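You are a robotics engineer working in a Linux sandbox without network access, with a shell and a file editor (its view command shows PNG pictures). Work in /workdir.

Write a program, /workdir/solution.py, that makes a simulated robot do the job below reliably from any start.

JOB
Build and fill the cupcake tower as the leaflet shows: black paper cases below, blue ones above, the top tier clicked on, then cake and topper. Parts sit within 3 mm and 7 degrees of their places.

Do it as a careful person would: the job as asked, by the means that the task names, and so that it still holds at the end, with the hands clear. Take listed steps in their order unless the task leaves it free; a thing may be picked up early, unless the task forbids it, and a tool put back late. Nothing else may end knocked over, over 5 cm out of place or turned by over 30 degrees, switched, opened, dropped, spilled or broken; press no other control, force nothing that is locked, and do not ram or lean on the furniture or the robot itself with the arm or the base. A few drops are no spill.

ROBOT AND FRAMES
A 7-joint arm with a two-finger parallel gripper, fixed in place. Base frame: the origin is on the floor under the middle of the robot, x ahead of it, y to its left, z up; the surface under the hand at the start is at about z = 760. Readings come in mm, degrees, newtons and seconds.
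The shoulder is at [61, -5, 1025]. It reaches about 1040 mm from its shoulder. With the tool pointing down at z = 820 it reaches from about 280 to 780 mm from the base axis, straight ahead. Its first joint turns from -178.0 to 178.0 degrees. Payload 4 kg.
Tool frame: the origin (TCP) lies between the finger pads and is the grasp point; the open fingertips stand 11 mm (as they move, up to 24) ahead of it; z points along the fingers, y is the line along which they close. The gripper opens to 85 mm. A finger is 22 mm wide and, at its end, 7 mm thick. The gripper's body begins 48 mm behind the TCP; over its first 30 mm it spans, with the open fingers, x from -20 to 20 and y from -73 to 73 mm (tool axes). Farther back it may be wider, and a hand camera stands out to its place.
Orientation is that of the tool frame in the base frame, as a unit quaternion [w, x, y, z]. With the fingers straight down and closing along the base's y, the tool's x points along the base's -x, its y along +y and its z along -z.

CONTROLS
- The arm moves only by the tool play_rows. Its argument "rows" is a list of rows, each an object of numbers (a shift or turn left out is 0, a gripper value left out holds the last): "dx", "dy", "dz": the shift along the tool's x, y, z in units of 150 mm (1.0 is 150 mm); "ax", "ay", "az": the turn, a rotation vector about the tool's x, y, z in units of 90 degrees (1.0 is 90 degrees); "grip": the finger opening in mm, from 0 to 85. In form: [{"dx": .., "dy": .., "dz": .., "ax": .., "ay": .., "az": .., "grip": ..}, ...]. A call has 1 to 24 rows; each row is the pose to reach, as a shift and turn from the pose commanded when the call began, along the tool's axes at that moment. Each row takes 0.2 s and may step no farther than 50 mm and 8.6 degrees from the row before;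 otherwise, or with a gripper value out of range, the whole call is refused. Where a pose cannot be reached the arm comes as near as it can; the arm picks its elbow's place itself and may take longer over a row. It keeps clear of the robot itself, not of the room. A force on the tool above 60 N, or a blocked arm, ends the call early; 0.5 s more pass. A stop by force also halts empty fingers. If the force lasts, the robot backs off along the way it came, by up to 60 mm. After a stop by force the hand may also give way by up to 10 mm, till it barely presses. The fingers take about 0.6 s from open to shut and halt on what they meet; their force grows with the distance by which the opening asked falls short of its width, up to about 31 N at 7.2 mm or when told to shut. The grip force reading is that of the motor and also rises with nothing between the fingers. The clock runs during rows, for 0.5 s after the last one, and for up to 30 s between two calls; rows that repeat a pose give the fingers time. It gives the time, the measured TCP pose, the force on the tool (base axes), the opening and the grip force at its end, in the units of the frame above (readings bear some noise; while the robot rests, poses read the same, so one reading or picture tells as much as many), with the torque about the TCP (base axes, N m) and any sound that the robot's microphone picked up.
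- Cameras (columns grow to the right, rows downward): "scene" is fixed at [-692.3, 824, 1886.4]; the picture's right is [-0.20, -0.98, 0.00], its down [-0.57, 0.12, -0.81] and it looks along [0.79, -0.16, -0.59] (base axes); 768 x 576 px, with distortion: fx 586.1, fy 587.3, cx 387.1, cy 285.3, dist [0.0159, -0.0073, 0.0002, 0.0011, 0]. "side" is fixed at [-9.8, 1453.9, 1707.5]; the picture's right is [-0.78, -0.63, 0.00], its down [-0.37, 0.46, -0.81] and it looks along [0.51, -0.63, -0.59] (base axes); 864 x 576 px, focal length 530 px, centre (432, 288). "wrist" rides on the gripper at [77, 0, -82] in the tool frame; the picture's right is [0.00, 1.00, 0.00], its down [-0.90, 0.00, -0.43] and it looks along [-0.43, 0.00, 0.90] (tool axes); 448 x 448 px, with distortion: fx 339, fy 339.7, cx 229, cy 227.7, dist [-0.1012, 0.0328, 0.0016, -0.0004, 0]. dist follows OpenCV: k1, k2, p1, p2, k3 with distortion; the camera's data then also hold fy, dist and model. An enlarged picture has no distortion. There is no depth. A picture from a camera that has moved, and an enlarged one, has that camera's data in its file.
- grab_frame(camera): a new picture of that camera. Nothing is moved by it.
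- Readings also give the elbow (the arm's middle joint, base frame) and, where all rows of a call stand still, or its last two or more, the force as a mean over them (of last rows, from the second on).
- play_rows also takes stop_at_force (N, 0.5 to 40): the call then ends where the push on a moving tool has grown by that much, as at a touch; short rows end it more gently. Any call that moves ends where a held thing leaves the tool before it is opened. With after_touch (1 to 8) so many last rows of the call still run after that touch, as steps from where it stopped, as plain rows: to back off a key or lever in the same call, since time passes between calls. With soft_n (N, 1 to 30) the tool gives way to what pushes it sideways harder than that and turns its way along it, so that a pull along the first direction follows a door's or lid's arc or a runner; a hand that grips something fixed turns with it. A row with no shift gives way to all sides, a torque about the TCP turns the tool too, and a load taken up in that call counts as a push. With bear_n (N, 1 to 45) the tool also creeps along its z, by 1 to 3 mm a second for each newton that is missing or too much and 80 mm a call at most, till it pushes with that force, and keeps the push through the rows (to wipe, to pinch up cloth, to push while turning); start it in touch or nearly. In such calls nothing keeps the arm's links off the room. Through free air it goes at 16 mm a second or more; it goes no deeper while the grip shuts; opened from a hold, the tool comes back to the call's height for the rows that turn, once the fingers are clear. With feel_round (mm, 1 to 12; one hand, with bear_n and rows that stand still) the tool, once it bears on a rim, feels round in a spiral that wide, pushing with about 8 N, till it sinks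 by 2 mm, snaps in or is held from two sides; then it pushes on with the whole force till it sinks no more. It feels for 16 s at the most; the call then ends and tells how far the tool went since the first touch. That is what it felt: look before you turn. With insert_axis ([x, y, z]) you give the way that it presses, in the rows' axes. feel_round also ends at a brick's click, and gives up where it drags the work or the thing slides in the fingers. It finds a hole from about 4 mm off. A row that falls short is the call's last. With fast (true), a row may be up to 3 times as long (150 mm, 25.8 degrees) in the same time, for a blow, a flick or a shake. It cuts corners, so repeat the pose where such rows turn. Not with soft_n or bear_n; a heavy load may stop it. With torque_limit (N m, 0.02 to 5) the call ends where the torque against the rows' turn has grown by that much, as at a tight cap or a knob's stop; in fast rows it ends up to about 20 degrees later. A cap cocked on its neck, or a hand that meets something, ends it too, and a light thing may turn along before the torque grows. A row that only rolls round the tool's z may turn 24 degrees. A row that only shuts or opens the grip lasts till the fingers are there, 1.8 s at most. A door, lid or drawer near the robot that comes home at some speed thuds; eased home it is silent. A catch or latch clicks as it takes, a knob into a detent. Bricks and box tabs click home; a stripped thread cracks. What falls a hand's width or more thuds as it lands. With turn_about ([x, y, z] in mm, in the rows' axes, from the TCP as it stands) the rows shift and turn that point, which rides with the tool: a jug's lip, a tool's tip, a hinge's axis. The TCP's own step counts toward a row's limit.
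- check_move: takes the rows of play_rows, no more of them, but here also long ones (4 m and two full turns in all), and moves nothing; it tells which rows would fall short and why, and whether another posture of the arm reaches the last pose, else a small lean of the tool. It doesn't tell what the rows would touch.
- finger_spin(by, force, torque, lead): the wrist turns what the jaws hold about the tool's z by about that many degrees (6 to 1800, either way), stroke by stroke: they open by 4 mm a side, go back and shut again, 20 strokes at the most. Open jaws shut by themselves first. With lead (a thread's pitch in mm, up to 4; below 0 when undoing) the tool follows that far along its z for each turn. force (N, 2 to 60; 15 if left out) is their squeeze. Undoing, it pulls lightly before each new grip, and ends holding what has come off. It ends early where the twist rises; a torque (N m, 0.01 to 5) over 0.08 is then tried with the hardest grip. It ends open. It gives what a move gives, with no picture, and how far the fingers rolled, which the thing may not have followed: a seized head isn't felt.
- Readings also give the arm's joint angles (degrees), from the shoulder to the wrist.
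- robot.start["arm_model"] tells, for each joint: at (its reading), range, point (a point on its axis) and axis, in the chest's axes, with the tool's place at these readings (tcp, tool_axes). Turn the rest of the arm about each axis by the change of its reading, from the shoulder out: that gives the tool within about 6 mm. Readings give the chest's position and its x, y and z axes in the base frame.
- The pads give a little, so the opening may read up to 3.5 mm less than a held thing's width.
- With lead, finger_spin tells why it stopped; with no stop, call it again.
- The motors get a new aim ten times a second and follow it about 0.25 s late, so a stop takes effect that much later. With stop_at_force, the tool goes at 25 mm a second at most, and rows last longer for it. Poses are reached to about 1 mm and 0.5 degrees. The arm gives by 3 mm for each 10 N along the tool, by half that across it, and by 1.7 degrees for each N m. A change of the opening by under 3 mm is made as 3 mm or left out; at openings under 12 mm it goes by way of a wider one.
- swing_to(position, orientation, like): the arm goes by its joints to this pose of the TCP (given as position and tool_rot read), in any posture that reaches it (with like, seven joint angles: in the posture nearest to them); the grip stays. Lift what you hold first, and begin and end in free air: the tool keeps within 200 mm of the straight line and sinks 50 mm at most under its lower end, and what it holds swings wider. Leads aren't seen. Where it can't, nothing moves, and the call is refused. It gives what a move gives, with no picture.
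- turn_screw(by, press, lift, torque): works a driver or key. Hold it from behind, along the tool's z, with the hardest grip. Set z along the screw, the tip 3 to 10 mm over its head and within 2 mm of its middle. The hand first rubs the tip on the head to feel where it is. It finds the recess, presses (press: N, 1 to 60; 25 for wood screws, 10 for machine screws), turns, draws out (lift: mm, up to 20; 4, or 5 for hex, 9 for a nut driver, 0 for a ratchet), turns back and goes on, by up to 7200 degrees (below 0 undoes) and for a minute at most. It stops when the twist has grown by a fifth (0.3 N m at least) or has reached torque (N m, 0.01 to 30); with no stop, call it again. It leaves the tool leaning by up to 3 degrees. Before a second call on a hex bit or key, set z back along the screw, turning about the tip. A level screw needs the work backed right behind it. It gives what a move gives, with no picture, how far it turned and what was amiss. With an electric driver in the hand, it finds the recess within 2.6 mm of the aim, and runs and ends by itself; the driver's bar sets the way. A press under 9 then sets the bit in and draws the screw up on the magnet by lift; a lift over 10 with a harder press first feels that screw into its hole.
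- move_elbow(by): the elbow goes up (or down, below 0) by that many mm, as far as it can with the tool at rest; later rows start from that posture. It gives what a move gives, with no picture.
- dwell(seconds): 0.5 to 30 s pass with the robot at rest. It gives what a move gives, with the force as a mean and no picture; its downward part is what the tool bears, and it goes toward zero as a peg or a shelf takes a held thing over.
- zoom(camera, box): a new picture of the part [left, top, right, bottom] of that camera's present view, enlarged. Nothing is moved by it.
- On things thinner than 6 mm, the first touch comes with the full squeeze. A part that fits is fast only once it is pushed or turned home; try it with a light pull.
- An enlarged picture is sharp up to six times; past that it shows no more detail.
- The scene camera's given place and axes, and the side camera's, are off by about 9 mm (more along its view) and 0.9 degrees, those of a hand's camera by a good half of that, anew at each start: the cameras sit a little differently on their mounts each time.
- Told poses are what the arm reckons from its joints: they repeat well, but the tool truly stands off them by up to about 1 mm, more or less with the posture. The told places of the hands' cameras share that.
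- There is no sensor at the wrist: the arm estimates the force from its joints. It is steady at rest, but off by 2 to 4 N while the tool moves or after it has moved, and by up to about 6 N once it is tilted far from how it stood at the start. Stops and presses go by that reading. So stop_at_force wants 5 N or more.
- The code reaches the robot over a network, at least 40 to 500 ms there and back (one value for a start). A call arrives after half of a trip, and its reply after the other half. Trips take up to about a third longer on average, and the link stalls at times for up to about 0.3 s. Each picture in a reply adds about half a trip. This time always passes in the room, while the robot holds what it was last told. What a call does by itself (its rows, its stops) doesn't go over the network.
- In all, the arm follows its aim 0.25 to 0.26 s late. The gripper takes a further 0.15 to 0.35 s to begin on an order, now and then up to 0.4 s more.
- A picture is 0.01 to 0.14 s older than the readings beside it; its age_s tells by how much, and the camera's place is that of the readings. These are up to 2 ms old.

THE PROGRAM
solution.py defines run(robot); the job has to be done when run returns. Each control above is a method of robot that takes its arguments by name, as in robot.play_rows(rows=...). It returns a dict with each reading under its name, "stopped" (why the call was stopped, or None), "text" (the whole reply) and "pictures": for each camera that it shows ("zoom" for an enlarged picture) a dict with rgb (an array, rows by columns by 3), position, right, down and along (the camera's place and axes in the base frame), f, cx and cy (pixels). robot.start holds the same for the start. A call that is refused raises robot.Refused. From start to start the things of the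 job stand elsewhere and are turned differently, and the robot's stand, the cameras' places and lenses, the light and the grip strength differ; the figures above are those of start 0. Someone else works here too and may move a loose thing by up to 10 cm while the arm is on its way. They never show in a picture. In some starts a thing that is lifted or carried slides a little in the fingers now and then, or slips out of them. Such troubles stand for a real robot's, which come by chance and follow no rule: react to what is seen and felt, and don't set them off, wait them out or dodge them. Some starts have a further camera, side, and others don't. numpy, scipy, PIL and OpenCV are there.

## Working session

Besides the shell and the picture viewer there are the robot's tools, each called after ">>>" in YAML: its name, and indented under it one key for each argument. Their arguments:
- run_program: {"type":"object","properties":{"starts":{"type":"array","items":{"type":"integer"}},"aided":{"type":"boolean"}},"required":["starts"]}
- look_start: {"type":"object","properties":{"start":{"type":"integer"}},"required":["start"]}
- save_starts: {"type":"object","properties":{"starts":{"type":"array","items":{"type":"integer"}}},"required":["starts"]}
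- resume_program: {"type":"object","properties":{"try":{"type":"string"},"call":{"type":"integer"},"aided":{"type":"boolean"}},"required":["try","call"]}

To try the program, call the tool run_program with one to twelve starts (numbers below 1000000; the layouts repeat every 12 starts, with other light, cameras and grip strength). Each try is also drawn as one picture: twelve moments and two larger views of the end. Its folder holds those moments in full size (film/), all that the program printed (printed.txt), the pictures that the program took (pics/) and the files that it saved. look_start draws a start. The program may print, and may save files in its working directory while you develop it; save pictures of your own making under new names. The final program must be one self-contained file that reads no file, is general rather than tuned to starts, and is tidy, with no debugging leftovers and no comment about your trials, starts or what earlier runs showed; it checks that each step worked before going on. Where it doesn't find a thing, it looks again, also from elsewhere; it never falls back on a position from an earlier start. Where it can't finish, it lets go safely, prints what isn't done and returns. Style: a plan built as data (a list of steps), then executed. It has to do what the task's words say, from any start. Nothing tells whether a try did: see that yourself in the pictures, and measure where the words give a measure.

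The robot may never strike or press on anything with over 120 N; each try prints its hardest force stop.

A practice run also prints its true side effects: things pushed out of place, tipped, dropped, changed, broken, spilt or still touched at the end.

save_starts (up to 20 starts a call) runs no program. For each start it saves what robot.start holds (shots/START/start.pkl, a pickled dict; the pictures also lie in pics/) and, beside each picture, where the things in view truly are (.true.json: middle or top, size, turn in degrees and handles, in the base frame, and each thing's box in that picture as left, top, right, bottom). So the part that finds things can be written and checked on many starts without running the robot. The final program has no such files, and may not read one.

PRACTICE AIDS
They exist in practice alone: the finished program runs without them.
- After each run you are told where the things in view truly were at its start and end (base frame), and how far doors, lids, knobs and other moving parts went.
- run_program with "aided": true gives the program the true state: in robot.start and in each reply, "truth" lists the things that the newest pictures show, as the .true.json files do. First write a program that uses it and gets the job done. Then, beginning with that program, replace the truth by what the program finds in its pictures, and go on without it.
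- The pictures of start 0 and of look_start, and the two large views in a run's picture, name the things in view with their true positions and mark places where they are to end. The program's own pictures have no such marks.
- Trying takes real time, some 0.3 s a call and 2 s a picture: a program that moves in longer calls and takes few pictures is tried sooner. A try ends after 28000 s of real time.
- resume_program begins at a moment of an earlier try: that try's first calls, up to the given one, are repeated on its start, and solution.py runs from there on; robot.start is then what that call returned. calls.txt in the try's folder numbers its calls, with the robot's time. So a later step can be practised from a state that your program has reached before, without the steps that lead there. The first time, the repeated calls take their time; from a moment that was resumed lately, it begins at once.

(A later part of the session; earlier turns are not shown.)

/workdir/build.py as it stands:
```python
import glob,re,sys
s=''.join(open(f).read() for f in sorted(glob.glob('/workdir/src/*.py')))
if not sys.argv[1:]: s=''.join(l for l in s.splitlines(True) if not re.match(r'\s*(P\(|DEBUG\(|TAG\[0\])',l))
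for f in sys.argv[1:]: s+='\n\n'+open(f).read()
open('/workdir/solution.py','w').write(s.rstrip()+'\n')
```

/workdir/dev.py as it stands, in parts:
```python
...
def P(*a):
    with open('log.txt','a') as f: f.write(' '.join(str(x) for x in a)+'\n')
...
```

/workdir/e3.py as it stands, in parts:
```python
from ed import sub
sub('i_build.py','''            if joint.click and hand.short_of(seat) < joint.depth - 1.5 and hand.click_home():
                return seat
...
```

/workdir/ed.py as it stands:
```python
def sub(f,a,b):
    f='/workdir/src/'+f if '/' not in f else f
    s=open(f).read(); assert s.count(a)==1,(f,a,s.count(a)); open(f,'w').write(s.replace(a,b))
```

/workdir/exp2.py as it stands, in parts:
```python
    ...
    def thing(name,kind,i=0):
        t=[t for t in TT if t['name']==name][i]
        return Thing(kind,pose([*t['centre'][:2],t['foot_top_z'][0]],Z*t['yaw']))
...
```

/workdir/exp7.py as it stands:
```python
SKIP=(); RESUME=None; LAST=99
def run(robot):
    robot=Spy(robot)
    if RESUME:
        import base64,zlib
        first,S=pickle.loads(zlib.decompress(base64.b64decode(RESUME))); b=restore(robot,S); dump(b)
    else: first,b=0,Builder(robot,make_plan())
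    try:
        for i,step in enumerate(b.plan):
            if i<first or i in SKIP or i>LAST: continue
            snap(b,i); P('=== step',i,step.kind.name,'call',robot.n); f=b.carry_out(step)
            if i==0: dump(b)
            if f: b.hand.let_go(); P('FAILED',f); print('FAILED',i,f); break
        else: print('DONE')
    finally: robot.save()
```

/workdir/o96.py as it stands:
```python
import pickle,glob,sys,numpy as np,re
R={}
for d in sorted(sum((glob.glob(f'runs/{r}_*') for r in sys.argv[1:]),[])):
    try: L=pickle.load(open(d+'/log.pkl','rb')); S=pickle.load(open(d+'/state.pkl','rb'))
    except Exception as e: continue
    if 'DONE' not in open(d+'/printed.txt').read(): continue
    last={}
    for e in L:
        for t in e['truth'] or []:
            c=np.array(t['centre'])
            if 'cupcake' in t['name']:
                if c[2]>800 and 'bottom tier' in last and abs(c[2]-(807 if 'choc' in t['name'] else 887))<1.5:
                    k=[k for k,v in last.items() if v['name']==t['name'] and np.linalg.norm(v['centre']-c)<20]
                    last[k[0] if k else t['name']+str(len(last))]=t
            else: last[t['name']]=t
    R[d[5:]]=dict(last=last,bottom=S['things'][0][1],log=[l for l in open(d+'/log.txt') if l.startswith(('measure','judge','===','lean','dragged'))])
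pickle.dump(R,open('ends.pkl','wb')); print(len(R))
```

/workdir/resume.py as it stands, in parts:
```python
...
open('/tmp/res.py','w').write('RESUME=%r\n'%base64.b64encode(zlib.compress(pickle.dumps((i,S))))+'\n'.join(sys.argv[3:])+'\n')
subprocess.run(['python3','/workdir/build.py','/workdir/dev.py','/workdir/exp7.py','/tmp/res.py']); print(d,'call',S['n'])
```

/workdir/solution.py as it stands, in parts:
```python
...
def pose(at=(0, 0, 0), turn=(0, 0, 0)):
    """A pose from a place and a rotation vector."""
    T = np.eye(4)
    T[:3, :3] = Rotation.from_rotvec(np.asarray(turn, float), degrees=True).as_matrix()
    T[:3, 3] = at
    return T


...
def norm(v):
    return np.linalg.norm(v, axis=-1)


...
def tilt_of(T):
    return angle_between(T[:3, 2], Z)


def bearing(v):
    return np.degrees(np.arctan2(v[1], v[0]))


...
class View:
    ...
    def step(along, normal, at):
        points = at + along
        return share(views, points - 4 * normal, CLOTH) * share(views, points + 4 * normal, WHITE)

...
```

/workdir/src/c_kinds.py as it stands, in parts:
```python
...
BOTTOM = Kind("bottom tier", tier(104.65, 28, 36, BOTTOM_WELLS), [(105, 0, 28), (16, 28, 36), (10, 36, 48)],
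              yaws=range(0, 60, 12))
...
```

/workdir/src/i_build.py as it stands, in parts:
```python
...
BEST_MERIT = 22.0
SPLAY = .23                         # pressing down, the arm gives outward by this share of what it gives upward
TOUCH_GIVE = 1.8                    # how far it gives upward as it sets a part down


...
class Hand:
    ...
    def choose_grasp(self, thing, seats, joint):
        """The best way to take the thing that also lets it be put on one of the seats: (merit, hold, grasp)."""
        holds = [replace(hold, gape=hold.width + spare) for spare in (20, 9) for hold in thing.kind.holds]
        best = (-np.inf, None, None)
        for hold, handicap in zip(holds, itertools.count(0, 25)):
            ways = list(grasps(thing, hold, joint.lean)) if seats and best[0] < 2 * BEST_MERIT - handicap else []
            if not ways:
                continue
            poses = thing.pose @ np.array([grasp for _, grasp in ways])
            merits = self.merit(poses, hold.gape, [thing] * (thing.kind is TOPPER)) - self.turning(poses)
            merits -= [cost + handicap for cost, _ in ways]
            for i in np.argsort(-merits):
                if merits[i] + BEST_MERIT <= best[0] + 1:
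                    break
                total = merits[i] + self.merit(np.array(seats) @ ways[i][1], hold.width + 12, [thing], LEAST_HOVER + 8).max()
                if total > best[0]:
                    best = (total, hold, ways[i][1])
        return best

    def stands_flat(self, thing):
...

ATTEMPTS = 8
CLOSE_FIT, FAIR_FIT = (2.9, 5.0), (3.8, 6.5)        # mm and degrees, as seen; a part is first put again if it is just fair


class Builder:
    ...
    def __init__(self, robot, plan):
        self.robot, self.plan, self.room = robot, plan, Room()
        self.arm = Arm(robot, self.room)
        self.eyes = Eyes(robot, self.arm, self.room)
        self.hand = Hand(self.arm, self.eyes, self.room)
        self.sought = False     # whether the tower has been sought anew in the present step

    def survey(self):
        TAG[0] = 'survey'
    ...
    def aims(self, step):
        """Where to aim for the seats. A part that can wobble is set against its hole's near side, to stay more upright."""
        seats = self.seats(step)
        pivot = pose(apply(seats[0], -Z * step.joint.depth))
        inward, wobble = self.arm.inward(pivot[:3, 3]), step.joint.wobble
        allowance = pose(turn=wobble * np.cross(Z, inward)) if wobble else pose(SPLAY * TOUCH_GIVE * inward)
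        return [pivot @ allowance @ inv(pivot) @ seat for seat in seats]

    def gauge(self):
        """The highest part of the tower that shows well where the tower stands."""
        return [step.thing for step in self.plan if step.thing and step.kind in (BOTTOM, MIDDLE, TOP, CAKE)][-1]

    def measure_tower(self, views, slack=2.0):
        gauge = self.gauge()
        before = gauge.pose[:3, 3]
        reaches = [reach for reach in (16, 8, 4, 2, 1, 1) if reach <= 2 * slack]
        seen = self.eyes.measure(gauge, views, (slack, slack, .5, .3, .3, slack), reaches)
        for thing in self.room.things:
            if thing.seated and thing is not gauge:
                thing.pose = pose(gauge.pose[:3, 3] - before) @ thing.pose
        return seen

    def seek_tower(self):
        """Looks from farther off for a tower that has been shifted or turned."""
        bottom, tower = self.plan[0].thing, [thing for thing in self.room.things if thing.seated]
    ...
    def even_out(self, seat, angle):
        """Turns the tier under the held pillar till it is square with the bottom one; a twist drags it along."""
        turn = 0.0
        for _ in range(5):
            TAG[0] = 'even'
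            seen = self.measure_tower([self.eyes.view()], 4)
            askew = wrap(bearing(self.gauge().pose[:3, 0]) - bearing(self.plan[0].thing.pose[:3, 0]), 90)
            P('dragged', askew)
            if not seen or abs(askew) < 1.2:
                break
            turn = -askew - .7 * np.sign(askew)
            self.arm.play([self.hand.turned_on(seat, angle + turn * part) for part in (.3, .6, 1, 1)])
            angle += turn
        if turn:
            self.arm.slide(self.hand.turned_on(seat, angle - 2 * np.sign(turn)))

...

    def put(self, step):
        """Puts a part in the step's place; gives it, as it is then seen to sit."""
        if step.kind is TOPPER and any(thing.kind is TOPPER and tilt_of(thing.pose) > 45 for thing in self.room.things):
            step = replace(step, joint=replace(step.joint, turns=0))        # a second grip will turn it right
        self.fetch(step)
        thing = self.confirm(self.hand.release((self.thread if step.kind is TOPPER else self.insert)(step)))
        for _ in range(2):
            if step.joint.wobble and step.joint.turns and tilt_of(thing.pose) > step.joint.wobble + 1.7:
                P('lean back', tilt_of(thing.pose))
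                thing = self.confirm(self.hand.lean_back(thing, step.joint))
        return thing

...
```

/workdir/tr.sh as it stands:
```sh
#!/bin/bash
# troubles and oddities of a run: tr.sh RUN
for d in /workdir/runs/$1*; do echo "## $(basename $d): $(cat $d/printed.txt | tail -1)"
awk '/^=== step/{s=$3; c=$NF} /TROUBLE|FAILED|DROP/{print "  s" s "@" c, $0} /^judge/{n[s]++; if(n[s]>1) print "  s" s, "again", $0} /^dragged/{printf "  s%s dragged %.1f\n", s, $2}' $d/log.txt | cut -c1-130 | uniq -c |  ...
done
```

```bash
cd /workdir && python3 - <<'E'
from ed import sub
sub('i_build.py','''SPLAY = .23                         # pressing down, the arm gives outward by this share of what it gives upward
TOUCH_GIVE = 1.8                    # how far it gives upward as it sets a part down
''','''DRIFT = .4                          # how far the arm gives outward as it sets a part down
SPLAY = .14                         # how far it gives outward for each mm that it gives upward under a firm press
''')
sub('i_build.py','pose(SPLAY * TOUCH_GIVE * inward)','pose(DRIFT * inward)')
sub('i_build.py','''            if not seen or abs(askew) < 1.2:
                break
            turn = -askew - .7 * np.sign(askew)
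''','''            if not seen or abs(askew) < .9:
                break
            turn = -askew - SPRING * np.sign(askew)
''')
sub('i_build.py','angle - 2 * np.sign(turn)))','angle - SPRING * np.sign(turn)))')
sub('i_build.py','''ATTEMPTS = 8
''','''ATTEMPTS = 8
SPRING = .7                                         # degrees of a twist that are lost in the grip
''')
sub('i_build.py','''        self.sought = False     # whether the tower has been sought anew in the present step
''','''        self.sought = False     # whether the tower has been sought anew in the present step
        self.foot = None        # where the bottom tier itself was last measured
''')
sub('i_build.py','''                thing.pose = pose(gauge.pose[:3, 3] - before) @ thing.pose
        return seen
''','''                thing.pose = pose(gauge.pose[:3, 3] - before) @ thing.pose
        if gauge.kind is BOTTOM:
            self.foot = gauge.pose[:3, 3]
        return seen
''')
sub('i_build.py','''            if step.joint.wobble and step.joint.turns and tilt_of(thing.pose) > step.joint.wobble + 1.7:
                P('lean back', tilt_of(thing.pose))
''','''            if step.joint.wobble and step.joint.turns and self.leans_out(thing, step.joint):
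                P('lean back', tilt_of(thing.pose))
''')
sub('i_build.py','''    def put(self, step):
''','''    def leans_out(self, thing, joint):
        """Whether a part leans far in its hole, or leans so as to stand well off the tower's axis."""
        tilt, off = tilt_of(thing.pose), (thing.middle - self.foot) * [1, 1, 0]
        P('lean', round(tilt, 1), round(bearing(thing.pose[:3, 2])), 'off', off.round(1))
        return tilt > joint.wobble + 1.7 or tilt > 1.2 and 2.3 < norm(off) < 5 and off @ thing.pose[:3, 2] > 0

    def put(self, step):
''')
sub('/workdir/dev.py','''    return b
_print''','''    b.foot=b.plan[0].thing.pose[:3,3] if b.plan[0].thing else None
    return b
_print''')
E
grep -n "def middle" -A3 src/c_kinds.py; grep -n "^TOPPER" -B12 -A8 src/c_kinds.py | head -60; python3 build.py dev.py exp7.py && echo built
```

```text
55:    def middle(self):
56-        return apply(self.pose, Z * self.kind.height / 2)
57-
58-    def move_to(self, T):
118-              yaws=range(0, 60, 12))
119-MIDDLE = Kind("middle tier", tier(78.6, 10, 24, MIDDLE_WELLS), [(79, 0, 10), (16, 10, 24), (10, 24, 36)],
120-              [Hold(19, 32, 6)], yaws=range(0, 90, 15))
121-TOP = Kind("top tier", [Lathe(plate(42.5, 12, 20) + [(6.4, 20, WHITE), (6.4, 38, WHITE), (4.4, 40, WHITE), (0, 40, WHITE)])],
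122-           [(16, 0, 12), (43, 12, 20), (6.4, 20, 40)], [Hold(33, 13, 10)], [(25, 0, 0)])
123-RED_PILLAR = pillar("red banded pillar", RED, square_peg(62.2))
124-BLUE_PILLAR = pillar("blue banded pillar", NAVY, [(6.6, 62.2, WHITE), (6.6, 69, WHITE), (4.6, 71.2, WHITE), (0, 71.2, WHITE)])
125-CHOCOLATE = cupcake("cupcake in a black case", BLACK, TAN)
126-VANILLA = cupcake("cupcake in a blue case", FLORAL, WHITE)
127-CAKE = Kind("cake", [Lathe([(0, 0, SHADE), (27.55, 0, UNKNOWN), (29.5, 1.5, UNKNOWN), (28.9, 2.6, SHADE), (27.55, 3.9, WHITE),
128-                            (27.55, 39, WHITE), (26, 42.5, WHITE), (23, 44, WHITE), (2.55, 44, BLACK), (0, 44, BLACK)])],
129-            [(28.5, 0, 44)], [Hold(26, 55, 16, 49.5)], [(14, 3, 0), (90, 27.5, 0)], soft=True)
130:TOPPER = Kind("topper", life_ring(), [(2, 0, 32), (18, 32, 68)],
131-              [Hold(50, 8.3, 14, 3, (0, 180)), Hold(50, 36, 8, 31, (90, 270), (0, 15, -15)),
132-               Hold(50, 36, 2, 31, (90, 270), (0, 15, -15, 30, -30, 45, -45), (0, 9, -9))],
133-              [(88, 3, 90), (76, 4, 0)], range(0, 180, 22),
134-              twins=[pose(Z * 50, Y * turn) @ pose(-Z * 50) for turn in (90, 180, 270)])
135-
136-
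built
```

>>> run_program:
  starts: [340,341,342,343,344,345,347,348,349,382,386,387]
  aided: true

```text
start 340: the program ran to its end; ended at 1010 s after 479 calls; force stops 0; side effects: none; picture: runs/072_start340/film.png
truly, at the start (base frame, mm): bottom tier middle [463.0, 449.0, 784.0], turned -46.0 degrees; mini chocolate cupcake middle [180.0, 664.0, 793.0], turned -127.0 degrees; mini chocolate cupcake middle [296.0, 666.0, 793.0], turned -44.0 degrees; mini chocolate cupcake middle [196.0, 526.0, 793.0], turned -66.0 degrees; mini chocolate cupcake middle [341.0, 593.0, 793.0], turned 49.0 degrees; mini chocolate cupcake middle [39.0, 670.0, 793.0], turned -10.0 degrees; mini chocolate cupcake middle [127.0, 620.0, 793.0], turned -139.0 degrees; mini vanilla cupcake middle [243.0, 721.0, 793.0], turned -69.0 degrees; mini vanilla cupcake middle [136.0, 723.0, 793.0], turned -32.0 degrees; mini vanilla cupcake middle [272.0, 563.0, 793.0], turned -15.0 degrees; mini vanilla cupcake middle [280.0, 438.0, 781.0], turned 38.0 degrees; red banded pillar middle [486.0, 231.0, 806.0], turned -179.0 degrees; blue banded pillar middle [542.0, 194.0, 804.0], turned -36.0 degrees; middle tier middle [631.0, 269.0, 787.0], turned -43.0 degrees; little iced cake middle [608.0, 87.0, 791.0], turned -23.0 degrees; life ring topper middle [691.0, 59.0, 804.0], turned -43.0 degrees
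truly, at the end (base frame, mm): bottom tier middle [463.0, 449.0, 784.0], turned -46.0 degrees; mini chocolate cupcake middle [389.0, 431.0, 807.0], turned -45.0 degrees; mini chocolate cupcake middle [441.0, 376.0, 807.0], turned -47.0 degrees; mini chocolate cupcake middle [411.0, 503.0, 807.0], turned -46.0 degrees; mini chocolate cupcake middle [485.0, 522.0, 807.0], turned -44.0 degrees; mini chocolate cupcake middle [515.0, 394.0, 807.0], turned -44.0 degrees; mini chocolate cupcake middle [537.0, 467.0, 807.0], turned -47.0 degrees; mini vanilla cupcake middle [463.0, 397.0, 887.0], turned -47.0 degrees; mini vanilla cupcake middle [412.0, 449.0, 887.0], turned -47.0 degrees; mini vanilla cupcake middle [463.0, 499.0, 887.0], turned -46.0 degrees; mini vanilla cupcake middle [515.0, 448.0, 887.0], turned -48.0 degrees; red banded pillar middle [463.0, 448.0, 833.0], turned -135.0 degrees; blue banded pillar middle [463.0, 448.0, 917.0], turned 48.0 degrees; middle tier middle [463.0, 449.0, 876.0], turned -45.0 degrees; little iced cake middle [462.0, 448.0, 986.0], turned -23.0 degrees; life ring topper middle [463.0, 447.0, 1023.0], turned -47.0 degrees
DONE

start 341: the program ran to its end; ended at 864 s after 455 calls; force stops 0; side effects: none; picture: runs/072_start341/film.png
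truly, at the start (base frame, mm): bottom tier middle [388.0, 460.0, 784.0], turned -51.0 degrees; mini chocolate cupcake middle [-22.0, 694.0, 793.0], turned -89.0 degrees; mini chocolate cupcake middle [205.0, 669.0, 793.0], turned -44.0 degrees; mini chocolate cupcake middle [79.0, 642.0, 793.0], turned 56.0 degrees; mini chocolate cupcake middle [199.0, 551.0, 793.0], turned -178.0 degrees; mini chocolate cupcake middle [46.0, 729.0, 793.0], turned -61.0 degrees; mini chocolate cupcake middle [95.0, 564.0, 793.0], turned -36.0 degrees; mini vanilla cupcake middle [152.0, 724.0, 793.0], turned -69.0 degrees; mini vanilla cupcake middle [21.0, 599.0, 793.0], turned 67.0 degrees; mini vanilla cupcake middle [150.0, 616.0, 793.0], turned -65.0 degrees; mini vanilla cupcake middle [142.0, 498.0, 793.0], turned 70.0 degrees; red banded pillar middle [493.0, 157.0, 806.0], turned 129.0 degrees; blue banded pillar middle [627.0, 172.0, 804.0], turned -100.0 degrees; middle tier middle [553.0, 279.0, 787.0], turned -45.0 degrees; little iced cake middle [412.0, 227.0, 791.0], turned 49.0 degrees; life ring topper middle [605.0, 67.0, 804.0], turned -45.0 degrees
truly, at the end (base frame, mm): bottom tier middle [388.0, 460.0, 784.0], turned -51.0 degrees; mini chocolate cupcake middle [313.0, 448.0, 807.0], turned -51.0 degrees; mini chocolate cupcake middle [415.0, 531.0, 807.0], turned -50.0 degrees; mini chocolate cupcake middle [436.0, 402.0, 807.0], turned -49.0 degrees; mini chocolate cupcake middle [463.0, 472.0, 807.0], turned -51.0 degrees; mini chocolate cupcake middle [361.0, 389.0, 807.0], turned -48.0 degrees; mini chocolate cupcake middle [339.0, 519.0, 807.0], turned -52.0 degrees; mini vanilla cupcake middle [393.0, 512.0, 887.0], turned -49.0 degrees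; mini vanilla cupcake middle [383.0, 408.0, 887.0], turned -49.0 degrees; mini vanilla cupcake middle [336.0, 464.0, 887.0], turned -50.0 degrees; mini vanilla cupcake middle [440.0, 455.0, 887.0], turned -52.0 degrees; red banded pillar middle [388.0, 460.0, 833.0], turned -141.0 degrees; blue banded pillar middle [388.0, 460.0, 917.0], turned -137.0 degrees; middle tier middle [388.0, 460.0, 876.0], turned 40.0 degrees; little iced cake middle [388.0, 460.0, 986.0], turned 58.0 degrees; life ring topper middle [389.0, 460.0, 1023.0], turned -51.0 degrees
DONE

start 342: the program ran to its end; ended at 856 s after 455 calls; force stops 0; side effects: none; picture: runs/072_start342/film.png
truly, at the start (base frame, mm): bottom tier middle [347.0, 477.0, 784.0], turned -122.0 degrees; mini chocolate cupcake middle [80.0, 810.0, 793.0], turned -77.0 degrees; mini chocolate cupcake middle [192.0, 707.0, 793.0], turned -40.0 degrees; mini chocolate cupcake middle [85.0, 702.0, 793.0], turned -73.0 degrees; mini chocolate cupcake middle [215.0, 618.0, 793.0], turned 131.0 degrees; mini chocolate cupcake middle [-14.0, 675.0, 793.0], turned -11.0 degrees; mini chocolate cupcake middle [64.0, 567.0, 793.0], turned 70.0 degrees; mini vanilla cupcake middle [136.0, 759.0, 793.0], turned -65.0 degrees; mini vanilla cupcake middle [0.0, 780.0, 793.0], turned -161.0 degrees; mini vanilla cupcake middle [117.0, 624.0, 793.0], turned 32.0 degrees; mini vanilla cupcake middle [158.0, 544.0, 793.0], turned 53.0 degrees; red banded pillar middle [395.0, 253.0, 806.0], turned -46.0 degrees; blue banded pillar middle [430.0, 200.0, 804.0], turned 106.0 degrees; middle tier middle [516.0, 307.0, 787.0], turned -46.0 degrees; little iced cake middle [487.0, 161.0, 791.0],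 turned -136.0 degrees; life ring topper middle [563.0, 94.0, 804.0], turned -46.0 degrees
truly, at the end (base frame, mm): bottom tier middle [347.0, 477.0, 784.0], turned -122.0 degrees; mini chocolate cupcake middle [271.0, 480.0, 807.0], turned -122.0 degrees; mini chocolate cupcake middle [311.0, 544.0, 807.0], turned -123.0 degrees; mini chocolate cupcake middle [387.0, 542.0, 807.0], turned -122.0 degrees; mini chocolate cupcake middle [307.0, 412.0, 807.0], turned -123.0 degrees; mini chocolate cupcake middle [422.0, 474.0, 807.0], turned -121.0 degrees; mini chocolate cupcake middle [383.0, 410.0, 807.0], turned -124.0 degrees; mini vanilla cupcake middle [398.0, 490.0, 887.0], turned -122.0 degrees; mini vanilla cupcake middle [360.0, 428.0, 887.0], turned -122.0 degrees; mini vanilla cupcake middle [298.0, 466.0, 887.0], turned -123.0 degrees; mini vanilla cupcake middle [335.0, 528.0, 887.0], turned -124.0 degrees; red banded pillar middle [347.0, 478.0, 833.0], turned -32.0 degrees; blue banded pillar middle [347.0, 478.0, 917.0], turned 57.0 degrees; middle tier middle [347.0, 478.0, 876.0], turned -31.0 degrees; little iced cake middle [347.0, 478.0, 986.0], turned -137.0 degrees; life ring topper middle [347.0, 476.0, 1023.0], turned 58.0 degrees
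DONE

start 343: the program ran to its end; ended at 925 s after 428 calls; force stops 0; side effects: none; picture: runs/072_start343/film.png
truly, at the start (base frame, mm): bottom tier middle [525.0, 10.0, 784.0], turned -92.0 degrees; mini chocolate cupcake middle [591.0, 419.0, 793.0], turned -125.0 degrees; mini chocolate cupcake middle [591.0, 267.0, 793.0], turned -88.0 degrees; mini chocolate cupcake middle [407.0, 459.0, 793.0], turned 169.0 degrees; mini chocolate cupcake middle [538.0, 193.0, 793.0], turned 91.0 degrees; mini chocolate cupcake middle [408.0, 373.0, 793.0], turned 5.0 degrees; mini chocolate cupcake middle [429.0, 282.0, 793.0], turned 1.0 degrees; mini vanilla cupcake middle [505.0, 367.0, 793.0], turned 173.0 degrees; mini vanilla cupcake middle [513.0, 440.0, 793.0], turned 118.0 degrees; mini vanilla cupcake middle [515.0, 267.0, 793.0], turned -109.0 degrees; mini vanilla cupcake middle [434.0, 164.0, 793.0], turned 10.0 degrees; red banded pillar middle [426.0, -185.0, 806.0], turned 127.0 degrees; blue banded pillar middle [413.0, -256.0, 804.0], turned 61.0 degrees; middle tier middle [537.0, -225.0, 787.0], turned -93.0 degrees; little iced cake middle [445.0, -333.0, 791.0], turned -93.0 degrees; life ring topper middle [415.0, -405.0, 804.0], turned -93.0 degrees
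truly, at the end (base frame, mm): bottom tier middle [525.0, 10.0, 784.0], turned -92.0 degrees; mini chocolate cupcake middle [459.0, -25.0, 807.0], turned -93.0 degrees; mini chocolate cupcake middle [460.0, 50.0, 807.0], turned -91.0 degrees; mini chocolate cupcake middle [593.0, 47.0, 807.0], turned -92.0 degrees; mini chocolate cupcake middle [523.0, -65.0, 807.0], turned -92.0 degrees; mini chocolate cupcake middle [528.0, 87.0, 807.0], turned -93.0 degrees; mini chocolate cupcake middle [590.0, -30.0, 807.0], turned -92.0 degrees; mini vanilla cupcake middle [489.0, -25.0, 887.0], turned -91.0 degrees; mini vanilla cupcake middle [562.0, 46.0, 887.0], turned -92.0 degrees; mini vanilla cupcake middle [489.0, 47.0, 887.0], turned -91.0 degrees; mini vanilla cupcake middle [561.0, -27.0, 887.0], turned -92.0 degrees; red banded pillar middle [525.0, 10.0, 833.0], turned 178.0 degrees; blue banded pillar middle [525.0, 11.0, 917.0], turned 89.0 degrees; middle tier middle [525.0, 10.0, 876.0], turned -91.0 degrees; little iced cake middle [525.0, 10.0, 986.0], turned -95.0 degrees; life ring topper middle [523.0, 11.0, 1023.0], turned -91.0 degrees
DONE

start 344: the program ran to its end; ended at 1102 s after 578 calls; force stops 0; side effects: none; picture: runs/072_start344/film.png
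truly, at the start (base frame, mm): bottom tier middle [444.0, 476.0, 784.0], turned -47.0 degrees; mini chocolate cupcake middle [192.0, 785.0, 793.0], turned -80.0 degrees; mini chocolate cupcake middle [300.0, 678.0, 793.0], turned -43.0 degrees; mini chocolate cupcake middle [184.0, 667.0, 793.0], turned -110.0 degrees; mini chocolate cupcake middle [298.0, 557.0, 793.0], turned 45.0 degrees; mini chocolate cupcake middle [65.0, 687.0, 793.0], turned 47.0 degrees; mini chocolate cupcake middle [140.0, 564.0, 793.0], turned -72.0 degrees; mini vanilla cupcake middle [246.0, 731.0, 793.0], turned -68.0 degrees; mini vanilla cupcake middle [138.0, 731.0, 793.0], turned -31.0 degrees; mini vanilla cupcake middle [246.0, 624.0, 793.0], turned -64.0 degrees; mini vanilla cupcake middle [246.0, 516.0, 793.0], turned -27.0 degrees; red banded pillar middle [566.0, 144.0, 806.0], turned -87.0 degrees; blue banded pillar middle [757.0, 61.0, 776.0], turned -134.0 degrees; middle tier middle [599.0, 295.0, 787.0], turned -45.0 degrees; little iced cake middle [648.0, 155.0, 791.0], turned 134.0 degrees; life ring topper middle [650.0, 83.0, 804.0], turned -45.0 degrees
truly, at the end (base frame, mm): bottom tier middle [444.0, 476.0, 784.0], turned -47.0 degrees; mini chocolate cupcake middle [421.0, 403.0, 807.0], turned -47.0 degrees; mini chocolate cupcake middle [370.0, 460.0, 807.0], turned -49.0 degrees; mini chocolate cupcake middle [467.0, 548.0, 807.0], turned -49.0 degrees; mini chocolate cupcake middle [393.0, 532.0, 807.0], turned -48.0 degrees; mini chocolate cupcake middle [495.0, 420.0, 807.0], turned -48.0 degrees; mini chocolate cupcake middle [519.0, 492.0, 807.0], turned -47.0 degrees; mini vanilla cupcake middle [496.0, 474.0, 887.0], turned -48.0 degrees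; mini vanilla cupcake middle [393.0, 477.0, 887.0], turned -49.0 degrees; mini vanilla cupcake middle [443.0, 425.0, 887.0], turned -50.0 degrees; mini vanilla cupcake middle [447.0, 527.0, 887.0], turned -47.0 degrees; red banded pillar middle [444.0, 476.0, 833.0], turned -48.0 degrees; blue banded pillar middle [445.0, 476.0, 917.0], turned -141.0 degrees; middle tier middle [445.0, 476.0, 876.0], turned -47.0 degrees; little iced cake middle [445.0, 476.0, 986.0], turned 131.0 degrees; life ring topper middle [445.0, 477.0, 1023.0], turned -46.0 degrees
DONE

start 345: the program ran to its end; ended at 907 s after 459 calls; force stops 0; side effects: none; picture: runs/072_start345/film.png
truly, at the start (base frame, mm): bottom tier middle [446.0, 415.0, 784.0], turned -45.0 degrees; mini chocolate cupcake middle [122.0, 746.0, 793.0], turned -79.0 degrees; mini chocolate cupcake middle [232.0, 640.0, 793.0], turned -42.0 degrees; mini chocolate cupcake middle [80.0, 581.0, 793.0], turned -17.0 degrees; mini chocolate cupcake middle [301.0, 548.0, 793.0], turned 37.0 degrees; mini chocolate cupcake middle [17.0, 636.0, 793.0], turned -71.0 degrees; mini chocolate cupcake middle [127.0, 531.0, 793.0], turned -34.0 degrees; mini vanilla cupcake middle [127.0, 638.0, 793.0], turned -171.0 degrees; mini vanilla cupcake middle [43.0, 703.0, 793.0], turned -129.0 degrees; mini vanilla cupcake middle [179.0, 586.0, 793.0], turned -63.0 degrees; mini vanilla cupcake middle [228.0, 406.0, 781.0], turned -175.0 degrees; red banded pillar middle [460.0, 162.0, 806.0], turned 102.0 degrees; blue banded pillar middle [533.0, 130.0, 804.0], turned -42.0 degrees; middle tier middle [601.0, 235.0, 787.0], turned -42.0 degrees; little iced cake middle [595.0, 64.0, 791.0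], turned 171.0 degrees; life ring topper middle [663.0, 26.0, 804.0], turned -42.0 degrees
truly, at the end (base frame, mm): bottom tier middle [446.0, 415.0, 784.0], turned -45.0 degrees; mini chocolate cupcake middle [426.0, 341.0, 807.0], turned -43.0 degrees; mini chocolate cupcake middle [467.0, 489.0, 807.0], turned -45.0 degrees; mini chocolate cupcake middle [392.0, 469.0, 807.0], turned -46.0 degrees; mini chocolate cupcake middle [500.0, 361.0, 807.0], turned -44.0 degrees; mini chocolate cupcake middle [520.0, 435.0, 807.0], turned -44.0 degrees; mini chocolate cupcake middle [373.0, 395.0, 807.0], turned -45.0 degrees; mini vanilla cupcake middle [445.0, 467.0, 887.0], turned -45.0 degrees; mini vanilla cupcake middle [446.0, 363.0, 887.0], turned -47.0 degrees; mini vanilla cupcake middle [394.0, 414.0, 887.0], turned -45.0 degrees; mini vanilla cupcake middle [498.0, 415.0, 887.0], turned -45.0 degrees; red banded pillar middle [446.0, 415.0, 833.0], turned 135.0 degrees; blue banded pillar middle [446.0, 414.0, 917.0], turned -136.0 degrees; middle tier middle [446.0, 414.0, 876.0], turned -45.0 degrees; little iced cake middle [446.0, 414.0, 986.0], turned 171.0 degrees; life ring topper middle [447.0, 415.0, 1023.0], turned -45.0 degrees
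DONE

start 347: the program ran to its end; ended at 828 s after 432 calls; force stops 0; side effects: none; picture: runs/072_start347/film.png
truly, at the start (base frame, mm): bottom tier middle [492.0, 429.0, 784.0], turned -43.0 degrees; mini chocolate cupcake middle [227.0, 750.0, 793.0], turned -80.0 degrees; mini chocolate cupcake middle [335.0, 642.0, 793.0], turned -43.0 degrees; mini chocolate cupcake middle [227.0, 642.0, 793.0], turned -76.0 degrees; mini chocolate cupcake middle [165.0, 565.0, 793.0], turned 39.0 degrees; mini chocolate cupcake middle [100.0, 603.0, 793.0], turned 114.0 degrees; mini chocolate cupcake middle [224.0, 479.0, 793.0], turned 30.0 degrees; mini vanilla cupcake middle [298.0, 448.0, 793.0], turned -50.0 degrees; mini vanilla cupcake middle [174.0, 696.0, 793.0], turned -31.0 degrees; mini vanilla cupcake middle [281.0, 588.0, 793.0], turned -64.0 degrees; mini vanilla cupcake middle [336.0, 519.0, 793.0], turned 171.0 degrees; red banded pillar middle [461.0, 260.0, 776.0], turned -132.0 degrees; blue banded pillar middle [577.0, 120.0, 804.0], turned 175.0 degrees; middle tier middle [652.0, 255.0, 787.0], turned -43.0 degrees; little iced cake middle [676.0, 114.0, 791.0], turned -43.0 degrees; life ring topper middle [712.0, 45.0, 804.0], turned -43.0 degrees
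truly, at the end (base frame, mm): bottom tier middle [492.0, 429.0, 784.0], turned -43.0 degrees; mini chocolate cupcake middle [475.0, 355.0, 807.0], turned -43.0 degrees; mini chocolate cupcake middle [419.0, 406.0, 807.0], turned -43.0 degrees; mini chocolate cupcake middle [547.0, 377.0, 807.0], turned -42.0 degrees; mini chocolate cupcake middle [436.0, 480.0, 807.0], turned -44.0 degrees; mini chocolate cupcake middle [565.0, 451.0, 807.0], turned -43.0 degrees; mini chocolate cupcake middle [508.0, 503.0, 807.0], turned -43.0 degrees; mini vanilla cupcake middle [440.0, 428.0, 887.0], turned -42.0 degrees; mini vanilla cupcake middle [544.0, 430.0, 887.0], turned -44.0 degrees; mini vanilla cupcake middle [492.0, 378.0, 887.0], turned -45.0 degrees; mini vanilla cupcake middle [490.0, 481.0, 887.0], turned -44.0 degrees; red banded pillar middle [491.0, 429.0, 833.0], turned -43.0 degrees; blue banded pillar middle [491.0, 429.0, 917.0], turned -136.0 degrees; middle tier middle [491.0, 429.0, 876.0], turned -44.0 degrees; little iced cake middle [491.0, 429.0, 986.0], turned -40.0 degrees; life ring topper middle [490.0, 428.0, 1023.0], turned -42.0 degrees
DONE

start 348: the program ran to its end; ended at 1065 s after 538 calls; force stops 0; side effects: none; picture: runs/072_start348/film.png
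truly, at the start (base frame, mm): bottom tier middle [424.0, 473.0, 784.0], turned -43.0 degrees; mini chocolate cupcake middle [163.0, 811.0, 793.0], turned -79.0 degrees; mini chocolate cupcake middle [272.0, 705.0, 793.0], turned -42.0 degrees; mini chocolate cupcake middle [119.0, 661.0, 793.0], turned -17.0 degrees; mini chocolate cupcake middle [297.0, 603.0, 793.0], turned 36.0 degrees; mini chocolate cupcake middle [26.0, 704.0, 793.0], turned 47.0 degrees; mini chocolate cupcake middle [166.0, 596.0, 793.0], turned -34.0 degrees; mini vanilla cupcake middle [218.0, 758.0, 793.0], turned -67.0 degrees; mini vanilla cupcake middle [110.0, 756.0, 793.0], turned -30.0 degrees; mini vanilla cupcake middle [219.0, 650.0, 793.0], turned -63.0 degrees; mini vanilla cupcake middle [196.0, 523.0, 793.0], turned 65.0 degrees; red banded pillar middle [537.0, 206.0, 806.0], turned 37.0 degrees; blue banded pillar middle [409.0, 278.0, 795.0], turned 32.0 degrees; middle tier middle [605.0, 307.0, 787.0], turned -46.0 degrees; little iced cake middle [583.0, 139.0, 791.0], turned 9.0 degrees; life ring topper middle [654.0, 94.0, 804.0], turned -46.0 degrees
truly, at the end (base frame, mm): bottom tier middle [424.0, 473.0, 784.0], turned -43.0 degrees; mini chocolate cupcake middle [407.0, 398.0, 807.0], turned -43.0 degrees; mini chocolate cupcake middle [351.0, 450.0, 807.0], turned -44.0 degrees; mini chocolate cupcake middle [480.0, 422.0, 807.0], turned -43.0 degrees; mini chocolate cupcake middle [497.0, 496.0, 807.0], turned -44.0 degrees; mini chocolate cupcake middle [368.0, 524.0, 807.0], turned -43.0 degrees; mini chocolate cupcake middle [440.0, 547.0, 807.0], turned -44.0 degrees; mini vanilla cupcake middle [427.0, 421.0, 887.0], turned -42.0 degrees; mini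 vanilla cupcake middle [373.0, 470.0, 887.0], turned -42.0 degrees; mini vanilla cupcake middle [475.0, 475.0, 887.0], turned -39.0 degrees; mini vanilla cupcake middle [422.0, 526.0, 887.0], turned -40.0 degrees; red banded pillar middle [425.0, 473.0, 833.0], turned 139.0 degrees; blue banded pillar middle [424.0, 472.0, 917.0], turned 136.0 degrees; middle tier middle [424.0, 472.0, 876.0], turned -132.0 degrees; little iced cake middle [425.0, 472.0, 986.0], turned 13.0 degrees; life ring topper middle [426.0, 473.0, 1023.0], turned -42.0 degrees
DONE

start 349: the program ran to its end; ended at 990 s after 481 calls; force stops 0; side effects: none; picture: runs/072_start349/film.png
truly, at the start (base frame, mm): bottom tier middle [438.0, 496.0, 784.0], turned -46.0 degrees; mini chocolate cupcake middle [314.0, 622.0, 793.0], turned -50.0 degrees; mini chocolate cupcake middle [271.0, 695.0, 793.0], turned -48.0 degrees; mini chocolate cupcake middle [164.0, 703.0, 793.0], turned -81.0 degrees; mini chocolate cupcake middle [262.0, 588.0, 793.0], turned -44.0 degrees; mini chocolate cupcake middle [52.0, 690.0, 793.0], turned 85.0 degrees; mini chocolate cupcake middle [113.0, 616.0, 793.0], turned 156.0 degrees; mini vanilla cupcake middle [222.0, 753.0, 793.0], turned -73.0 degrees; mini vanilla cupcake middle [136.0, 819.0, 793.0], turned -89.0 degrees; mini vanilla cupcake middle [213.0, 645.0, 793.0], turned -69.0 degrees; mini vanilla cupcake middle [208.0, 501.0, 793.0], turned 170.0 degrees; red banded pillar middle [456.0, 244.0, 806.0], turned 88.0 degrees; blue banded pillar middle [525.0, 205.0, 804.0], turned -43.0 degrees; middle tier middle [595.0, 310.0, 787.0], turned -43.0 degrees; little iced cake middle [570.0, 129.0, 791.0], turned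 106.0 degrees; life ring topper middle [655.0, 100.0, 804.0], turned -43.0 degrees
truly, at the end (base frame, mm): bottom tier middle [438.0, 496.0, 784.0], turned -46.0 degrees; mini chocolate cupcake middle [458.0, 570.0, 807.0], turned -46.0 degrees; mini chocolate cupcake middle [364.0, 478.0, 807.0], turned -46.0 degrees; mini chocolate cupcake middle [417.0, 423.0, 807.0], turned -45.0 degrees; mini chocolate cupcake middle [385.0, 550.0, 807.0], turned -46.0 degrees; mini chocolate cupcake middle [512.0, 515.0, 807.0], turned -47.0 degrees; mini chocolate cupcake middle [491.0, 442.0, 807.0], turned -46.0 degrees; mini vanilla cupcake middle [438.0, 443.0, 887.0], turned -46.0 degrees; mini vanilla cupcake middle [491.0, 495.0, 887.0], turned -45.0 degrees; mini vanilla cupcake middle [387.0, 495.0, 887.0], turned -48.0 degrees; mini vanilla cupcake middle [438.0, 548.0, 887.0], turned -47.0 degrees; red banded pillar middle [438.0, 496.0, 833.0], turned 135.0 degrees; blue banded pillar middle [438.0, 495.0, 917.0], turned 43.0 degrees; middle tier middle [438.0, 495.0, 876.0], turned -45.0 degrees; little iced cake middle [438.0, 495.0, 986.0], turned -168.0 degrees; life ring topper middle [439.0, 497.0, 1023.0], turned -45.0 degrees
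DONE

start 382: the program ran to its end; ended at 1240 s after 623 calls; force stops 0; side effects: none; picture: runs/072_start382/film.png
truly, at the start (base frame, mm): bottom tier middle [507.0, 418.0, 784.0], turned -49.0 degrees; mini chocolate cupcake middle [178.0, 728.0, 793.0], turned 6.0 degrees; mini chocolate cupcake middle [326.0, 634.0, 793.0], turned -40.0 degrees; mini chocolate cupcake middle [219.0, 627.0, 793.0], turned -73.0 degrees; mini chocolate cupcake middle [362.0, 518.0, 793.0], turned -106.0 degrees; mini chocolate cupcake middle [153.0, 585.0, 793.0], turned -166.0 degrees; mini chocolate cupcake middle [210.0, 505.0, 793.0], turned 73.0 degrees; mini vanilla cupcake middle [269.0, 684.0, 793.0], turned -65.0 degrees; mini vanilla cupcake middle [36.0, 664.0, 781.0], turned 55.0 degrees; mini vanilla cupcake middle [275.0, 577.0, 793.0], turned -61.0 degrees; mini vanilla cupcake middle [297.0, 456.0, 793.0], turned -72.0 degrees; red banded pillar middle [543.0, 197.0, 806.0], turned -45.0 degrees; blue banded pillar middle [593.0, 115.0, 804.0], turned 135.0 degrees; middle tier middle [663.0, 252.0, 787.0], turned -45.0 degrees; little iced cake middle [655.0, 78.0, 791.0], turned -147.0 degrees; life ring topper middle [714.0, 40.0, 804.0], turned -45.0 degrees
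truly, at the end (base frame, mm): bottom tier middle [507.0, 418.0, 784.0], turned -49.0 degrees; mini chocolate cupcake middle [483.0, 347.0, 807.0], turned -48.0 degrees; mini chocolate cupcake middle [532.0, 491.0, 807.0], turned -48.0 degrees; mini chocolate cupcake middle [433.0, 403.0, 807.0], turned -50.0 degrees; mini chocolate cupcake middle [557.0, 362.0, 807.0], turned -49.0 degrees; mini chocolate cupcake middle [582.0, 433.0, 807.0], turned -49.0 degrees; mini chocolate cupcake middle [457.0, 476.0, 807.0], turned -50.0 degrees; mini vanilla cupcake middle [506.0, 366.0, 887.0], turned -48.0 degrees; mini vanilla cupcake middle [560.0, 417.0, 887.0], turned -47.0 degrees; mini vanilla cupcake middle [456.0, 418.0, 887.0], turned -48.0 degrees; mini vanilla cupcake middle [510.0, 470.0, 887.0], turned -47.0 degrees; red banded pillar middle [508.0, 418.0, 833.0], turned 42.0 degrees; blue banded pillar middle [508.0, 418.0, 917.0], turned -134.0 degrees; middle tier middle [508.0, 418.0, 876.0], turned -47.0 degrees; little iced cake middle [507.0, 418.0, 986.0], turned -150.0 degrees; life ring topper middle [508.0, 418.0, 1023.0], turned -49.0 degrees
DONE

start 386: the program ran to its end; ended at 938 s after 476 calls; force stops 0; side effects: none; picture: runs/072_start386/film.png
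truly, at the start (base frame, mm): bottom tier middle [492.0, 411.0, 784.0], turned -43.0 degrees; mini chocolate cupcake middle [177.0, 581.0, 793.0], turned -140.0 degrees; mini chocolate cupcake middle [329.0, 623.0, 793.0], turned 144.0 degrees; mini chocolate cupcake middle [227.0, 642.0, 793.0], turned -76.0 degrees; mini chocolate cupcake middle [369.0, 539.0, 793.0], turned 13.0 degrees; mini chocolate cupcake middle [75.0, 629.0, 793.0], turned 81.0 degrees; mini chocolate cupcake middle [227.0, 535.0, 793.0], turned -35.0 degrees; mini vanilla cupcake middle [281.0, 696.0, 793.0], turned -68.0 degrees; mini vanilla cupcake middle [146.0, 788.0, 781.0], turned 88.0 degrees; mini vanilla cupcake middle [123.0, 701.0, 793.0], turned -157.0 degrees; mini vanilla cupcake middle [323.0, 470.0, 793.0], turned -29.0 degrees; red banded pillar middle [541.0, 192.0, 806.0], turned 51.0 degrees; blue banded pillar middle [605.0, 123.0, 804.0], turned -48.0 degrees; middle tier middle [685.0, 220.0, 787.0], turned -48.0 degrees; little iced cake middle [695.0, 78.0, 791.0], turned -48.0 degrees; life ring topper middle [724.0, 5.0, 804.0], turned -48.0 degrees
truly, at the end (base frame, mm): bottom tier middle [492.0, 411.0, 784.0], turned -43.0 degrees; mini chocolate cupcake middle [419.0, 390.0, 807.0], turned -44.0 degrees; mini chocolate cupcake middle [510.0, 485.0, 807.0], turned -43.0 degrees; mini chocolate cupcake middle [475.0, 337.0, 807.0], turned -43.0 degrees; mini chocolate cupcake middle [436.0, 463.0, 807.0], turned -42.0 degrees; mini chocolate cupcake middle [565.0, 434.0, 807.0], turned -44.0 degrees; mini chocolate cupcake middle [547.0, 360.0, 807.0], turned -43.0 degrees; mini vanilla cupcake middle [494.0, 360.0, 887.0], turned -44.0 degrees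; mini vanilla cupcake middle [543.0, 413.0, 887.0], turned -43.0 degrees; mini vanilla cupcake middle [442.0, 410.0, 887.0], turned -43.0 degrees; mini vanilla cupcake middle [490.0, 462.0, 887.0], turned -43.0 degrees; red banded pillar middle [492.0, 411.0, 833.0], turned 137.0 degrees; blue banded pillar middle [492.0, 411.0, 917.0], turned -131.0 degrees; middle tier middle [493.0, 411.0, 876.0], turned -43.0 degrees; little iced cake middle [493.0, 411.0, 986.0], turned -46.0 degrees; life ring topper middle [491.0, 411.0, 1023.0], turned -43.0 degrees
DONE

start 387: the program ran to its end; ended at 1229 s after 622 calls; force stops 0; side effects: none; picture: runs/072_start387/film.png
truly, at the start (base frame, mm): bottom tier middle [366.0, 477.0, 784.0], turned -44.0 degrees; mini chocolate cupcake middle [100.0, 807.0, 793.0], turned -84.0 degrees; mini chocolate cupcake middle [198.0, 692.0, 793.0], turned -47.0 degrees; mini chocolate cupcake middle [28.0, 654.0, 793.0], turned 17.0 degrees; mini chocolate cupcake middle [190.0, 585.0, 793.0], turned -43.0 degrees; mini chocolate cupcake middle [-53.0, 787.0, 781.0], turned -138.0 degrees; mini chocolate cupcake middle [83.0, 593.0, 793.0], turned -39.0 degrees; mini vanilla cupcake middle [149.0, 749.0, 793.0], turned -72.0 degrees; mini vanilla cupcake middle [70.0, 727.0, 793.0], turned -153.0 degrees; mini vanilla cupcake middle [141.0, 642.0, 793.0], turned -68.0 degrees; mini vanilla cupcake middle [157.0, 508.0, 793.0], turned -52.0 degrees; red banded pillar middle [406.0, 250.0, 806.0], turned 46.0 degrees; blue banded pillar middle [448.0, 222.0, 804.0], turned -45.0 degrees; middle tier middle [521.0, 323.0, 787.0], turned -45.0 degrees; little iced cake middle [475.0, 132.0, 788.0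], turned 95.0 degrees; life ring topper middle [573.0, 111.0, 804.0], turned -45.0 degrees
truly, at the end (base frame, mm): bottom tier middle [366.0, 477.0, 784.0], turned -44.0 degrees; mini chocolate cupcake middle [293.0, 456.0, 807.0], turned -43.0 degrees; mini chocolate cupcake middle [311.0, 529.0, 807.0], turned -44.0 degrees; mini chocolate cupcake middle [421.0, 424.0, 807.0], turned -43.0 degrees; mini chocolate cupcake middle [439.0, 498.0, 807.0], turned -43.0 degrees; mini chocolate cupcake middle [348.0, 402.0, 807.0], turned -50.0 degrees; mini chocolate cupcake middle [385.0, 550.0, 807.0], turned -44.0 degrees; mini vanilla cupcake middle [367.0, 425.0, 887.0], turned -43.0 degrees; mini vanilla cupcake middle [418.0, 477.0, 887.0], turned -44.0 degrees; mini vanilla cupcake middle [315.0, 476.0, 887.0], turned -43.0 degrees; mini vanilla cupcake middle [366.0, 528.0, 887.0], turned -43.0 degrees; red banded pillar middle [367.0, 477.0, 833.0], turned -45.0 degrees; blue banded pillar middle [367.0, 477.0, 917.0], turned -136.0 degrees; middle tier middle [367.0, 477.0, 876.0], turned -45.0 degrees; little iced cake middle [367.0, 477.0, 986.0], turned 35.0 degrees; life ring topper middle [365.0, 478.0, 1023.0], turned -44.0 degrees
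DONE
```

```bash
cd /workdir; python3 o96.py 072 && python3 o97.py; ./tr.sh 072; for d in runs/072*; do echo $d; grep -E "^(lean|judge)" $d/log.txt | tail -5 | grep -A9 "^lean"; done
```

```text
12
red banded pillar - parent       n 12 mean [ 0.11 -0.15] sd [0.49 0.48] max 1.0 >2.5: 0 >=3: 0
red banded pillar - root         n 12 mean [ 0.11 -0.15] sd [0.49 0.48] max 1.0 >2.5: 0 >=3: 0
middle tier - parent             n 12 mean [-0.07 -0.16] sd [0.62 0.42] max 1.4 >2.5: 0 >=3: 0
middle tier - root               n 12 mean [ 0.04 -0.31] sd [0.63 0.51] max 1.0 >2.5: 0 >=3: 0
blue banded pillar - parent      n 12 mean [-0.12  0.09] sd [0.27 0.39] max 1.0 >2.5: 0 >=3: 0
blue banded pillar - root        n 12 mean [-0.08 -0.22] sd [0.63 0.62] max 1.0 >2.5: 0 >=3: 0
little iced cake - parent        n 12 mean [-0.01 -0.09] sd [0.39 0.5 ] max 1.0 >2.5: 0 >=3: 0
little iced cake - root          n 12 mean [-0.09 -0.31] sd [0.68 0.59] max 1.4 >2.5: 0 >=3: 0
life ring topper - parent        n 12 mean [0.02 0.13] sd [1.33 1.02] max 2.2 >2.5: 0 >=3: 0
life ring topper - root          n 12 mean [-0.07 -0.18] sd [1.25 0.91] max 2.2 >2.5: 0 >=3: 0
yaw                              n 12 mean [0.5 0. ] sd [0.87 0.  ] max 2.0 >2.5: 0 >=3: 0
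choc                             n 72 mean [0.06 0.08] sd [0.6 0.6] max 1.5 >2.5: 0 >=3: 0
van - parent                     n 48 mean [0.07 0.01] sd [0.83 0.72] max 2.1 >2.5: 0 >=3: 0
van - root                       n 48 mean [ 0.1  -0.29] sd [1.01 0.99] max 3.8 >2.5: 3 >=3: 1
told bottom - true               n 12 mean [ 0.46 -0.2 ] sd [0.36 0.59] max 1.5 >2.5: 0 >=3: 0
## 072_start340: DONE
s9 dragged 0.5
## 072_start341: DONE
s9 dragged -7.3
s9 dragged -4.1
s9 dragged -0.1
## 072_start342: DONE
s9 dragged 1.0
s9 dragged 0.5
## 072_start343: DONE
s9 dragged -2.9
s9 dragged -1.2
s9 dragged 0.2
## 072_start344: DONE
s9 dragged 7.3
s9 dragged 2.7
s9 dragged -0.1
s11@305 TROUBLE the cupcake in a blue case is no longer where it was
s16 again judge [-0.5 -0.4  0.4] turn 3.5
## 072_start345: DONE
s9 dragged 0.3
## 072_start347: DONE
s9 dragged -1.3
s9 dragged -0.9
## 072_start348: DONE
s3@87 TROUBLE the cupcake in a black case is no longer where it was
s8@241 TROUBLE the middle tier has slipped
s9 dragged 0.9
s9 dragged -0.1
## 072_start349: DONE
s9 dragged 0.7
s14@341 TROUBLE the top tier has slipped
## 072_start382: DONE
s6@154 TROUBLE the cupcake in a black case has slipped
s7@220 TROUBLE the cupcake in a black case has slipped
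s9 dragged 0.4
s15@484 TROUBLE the cake has slipped
s15@484 TROUBLE the cake is no longer where it was
## 072_start386: DONE
s9 dragged -0.2
## 072_start387: DONE
s5@153 TROUBLE the cupcake in a black case is no longer where it was
s7@247 TROUBLE the cupcake in a black case can't be reached
s9 dragged -0.6
runs/072_start340
lean 3.5 -131 off [-2.  -1.6  0. ]
lean back 3.5089428569819465
lean 4.2 158 off [-2.3 -0.2  0. ]
lean back 4.238842792235026
judge [ 1.  -1.   1.5] turn 2.0
runs/072_start341
lean 2.3 37 off [ 1.3 -0.1  0. ]
lean 2.3 37 off [ 1.3 -0.1  0. ]
judge [ 0.8 -0.4  1. ] turn 2.3
runs/072_start342
lean 5.4 -68 off [-0.2 -2.3  0. ]
lean back 5.38599377735277
lean 3.0 -62 off [-0.1 -1.3  0. ]
judge [-0.1 -1.1  0.1] turn 3.2
runs/072_start343
lean 2.9 157 off [-2.   0.1  0. ]
lean 2.9 157 off [-2.   0.1  0. ]
judge [-0.9  0.1  0.9] turn 2.9
runs/072_start344
lean 2.5 -125 off [ 0.6 -2.3  0. ]
lean back 2.5077480011958597
lean 3.4 109 off [0.9 0.1 0. ]
judge [-0.5 -0.4  0.4] turn 3.5
runs/072_start345
lean 3.8 -155 off [-1.9 -1.7  0. ]
lean back 3.8120816236593233
lean 3.1 17 off [0.4 0.5 0. ]
judge [-0.3  1.1  0.2] turn 3.1
runs/072_start347
lean 2.1 -117 off [-1.2 -1.4  0. ]
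lean 2.1 -117 off [-1.2 -1.4  0. ]
judge [-1.  -0.7 -0. ] turn 2.1
runs/072_start348
lean 1.3 -127 off [-0.7 -2.5  0. ]
lean back 1.3093437712880045
lean 3.2 52 off [1.2 0.  0. ]
judge [0.3 0.6 0.5] turn 3.3
runs/072_start349
lean 2.8 -141 off [-1.9 -2.8  0. ]
lean back 2.792271274564724
lean 3.4 81 off [0.4 0.  0. ]
judge [0.9 0.4 0.3] turn 3.5
runs/072_start382
lean 0.2 -59 off [-0.4 -0.9  0. ]
lean 0.2 -59 off [-0.4 -0.9  0. ]
judge [ 0.3 -0.2  1.1] turn 0.2
runs/072_start386
lean 2.3 -161 off [-1.7 -0.6  0. ]
lean 2.3 -161 off [-1.7 -0.6  0. ]
judge [-1.5 -0.5  0.1] turn 2.4
runs/072_start387
lean 3.0 -130 off [-1.8 -2.   0. ]
lean back 3.0049060716108253
lean 4.5 108 off [-1.  2.  0.]
lean back 4.534910440409494
judge [-0.4  0.4  0.4] turn 3.5
```

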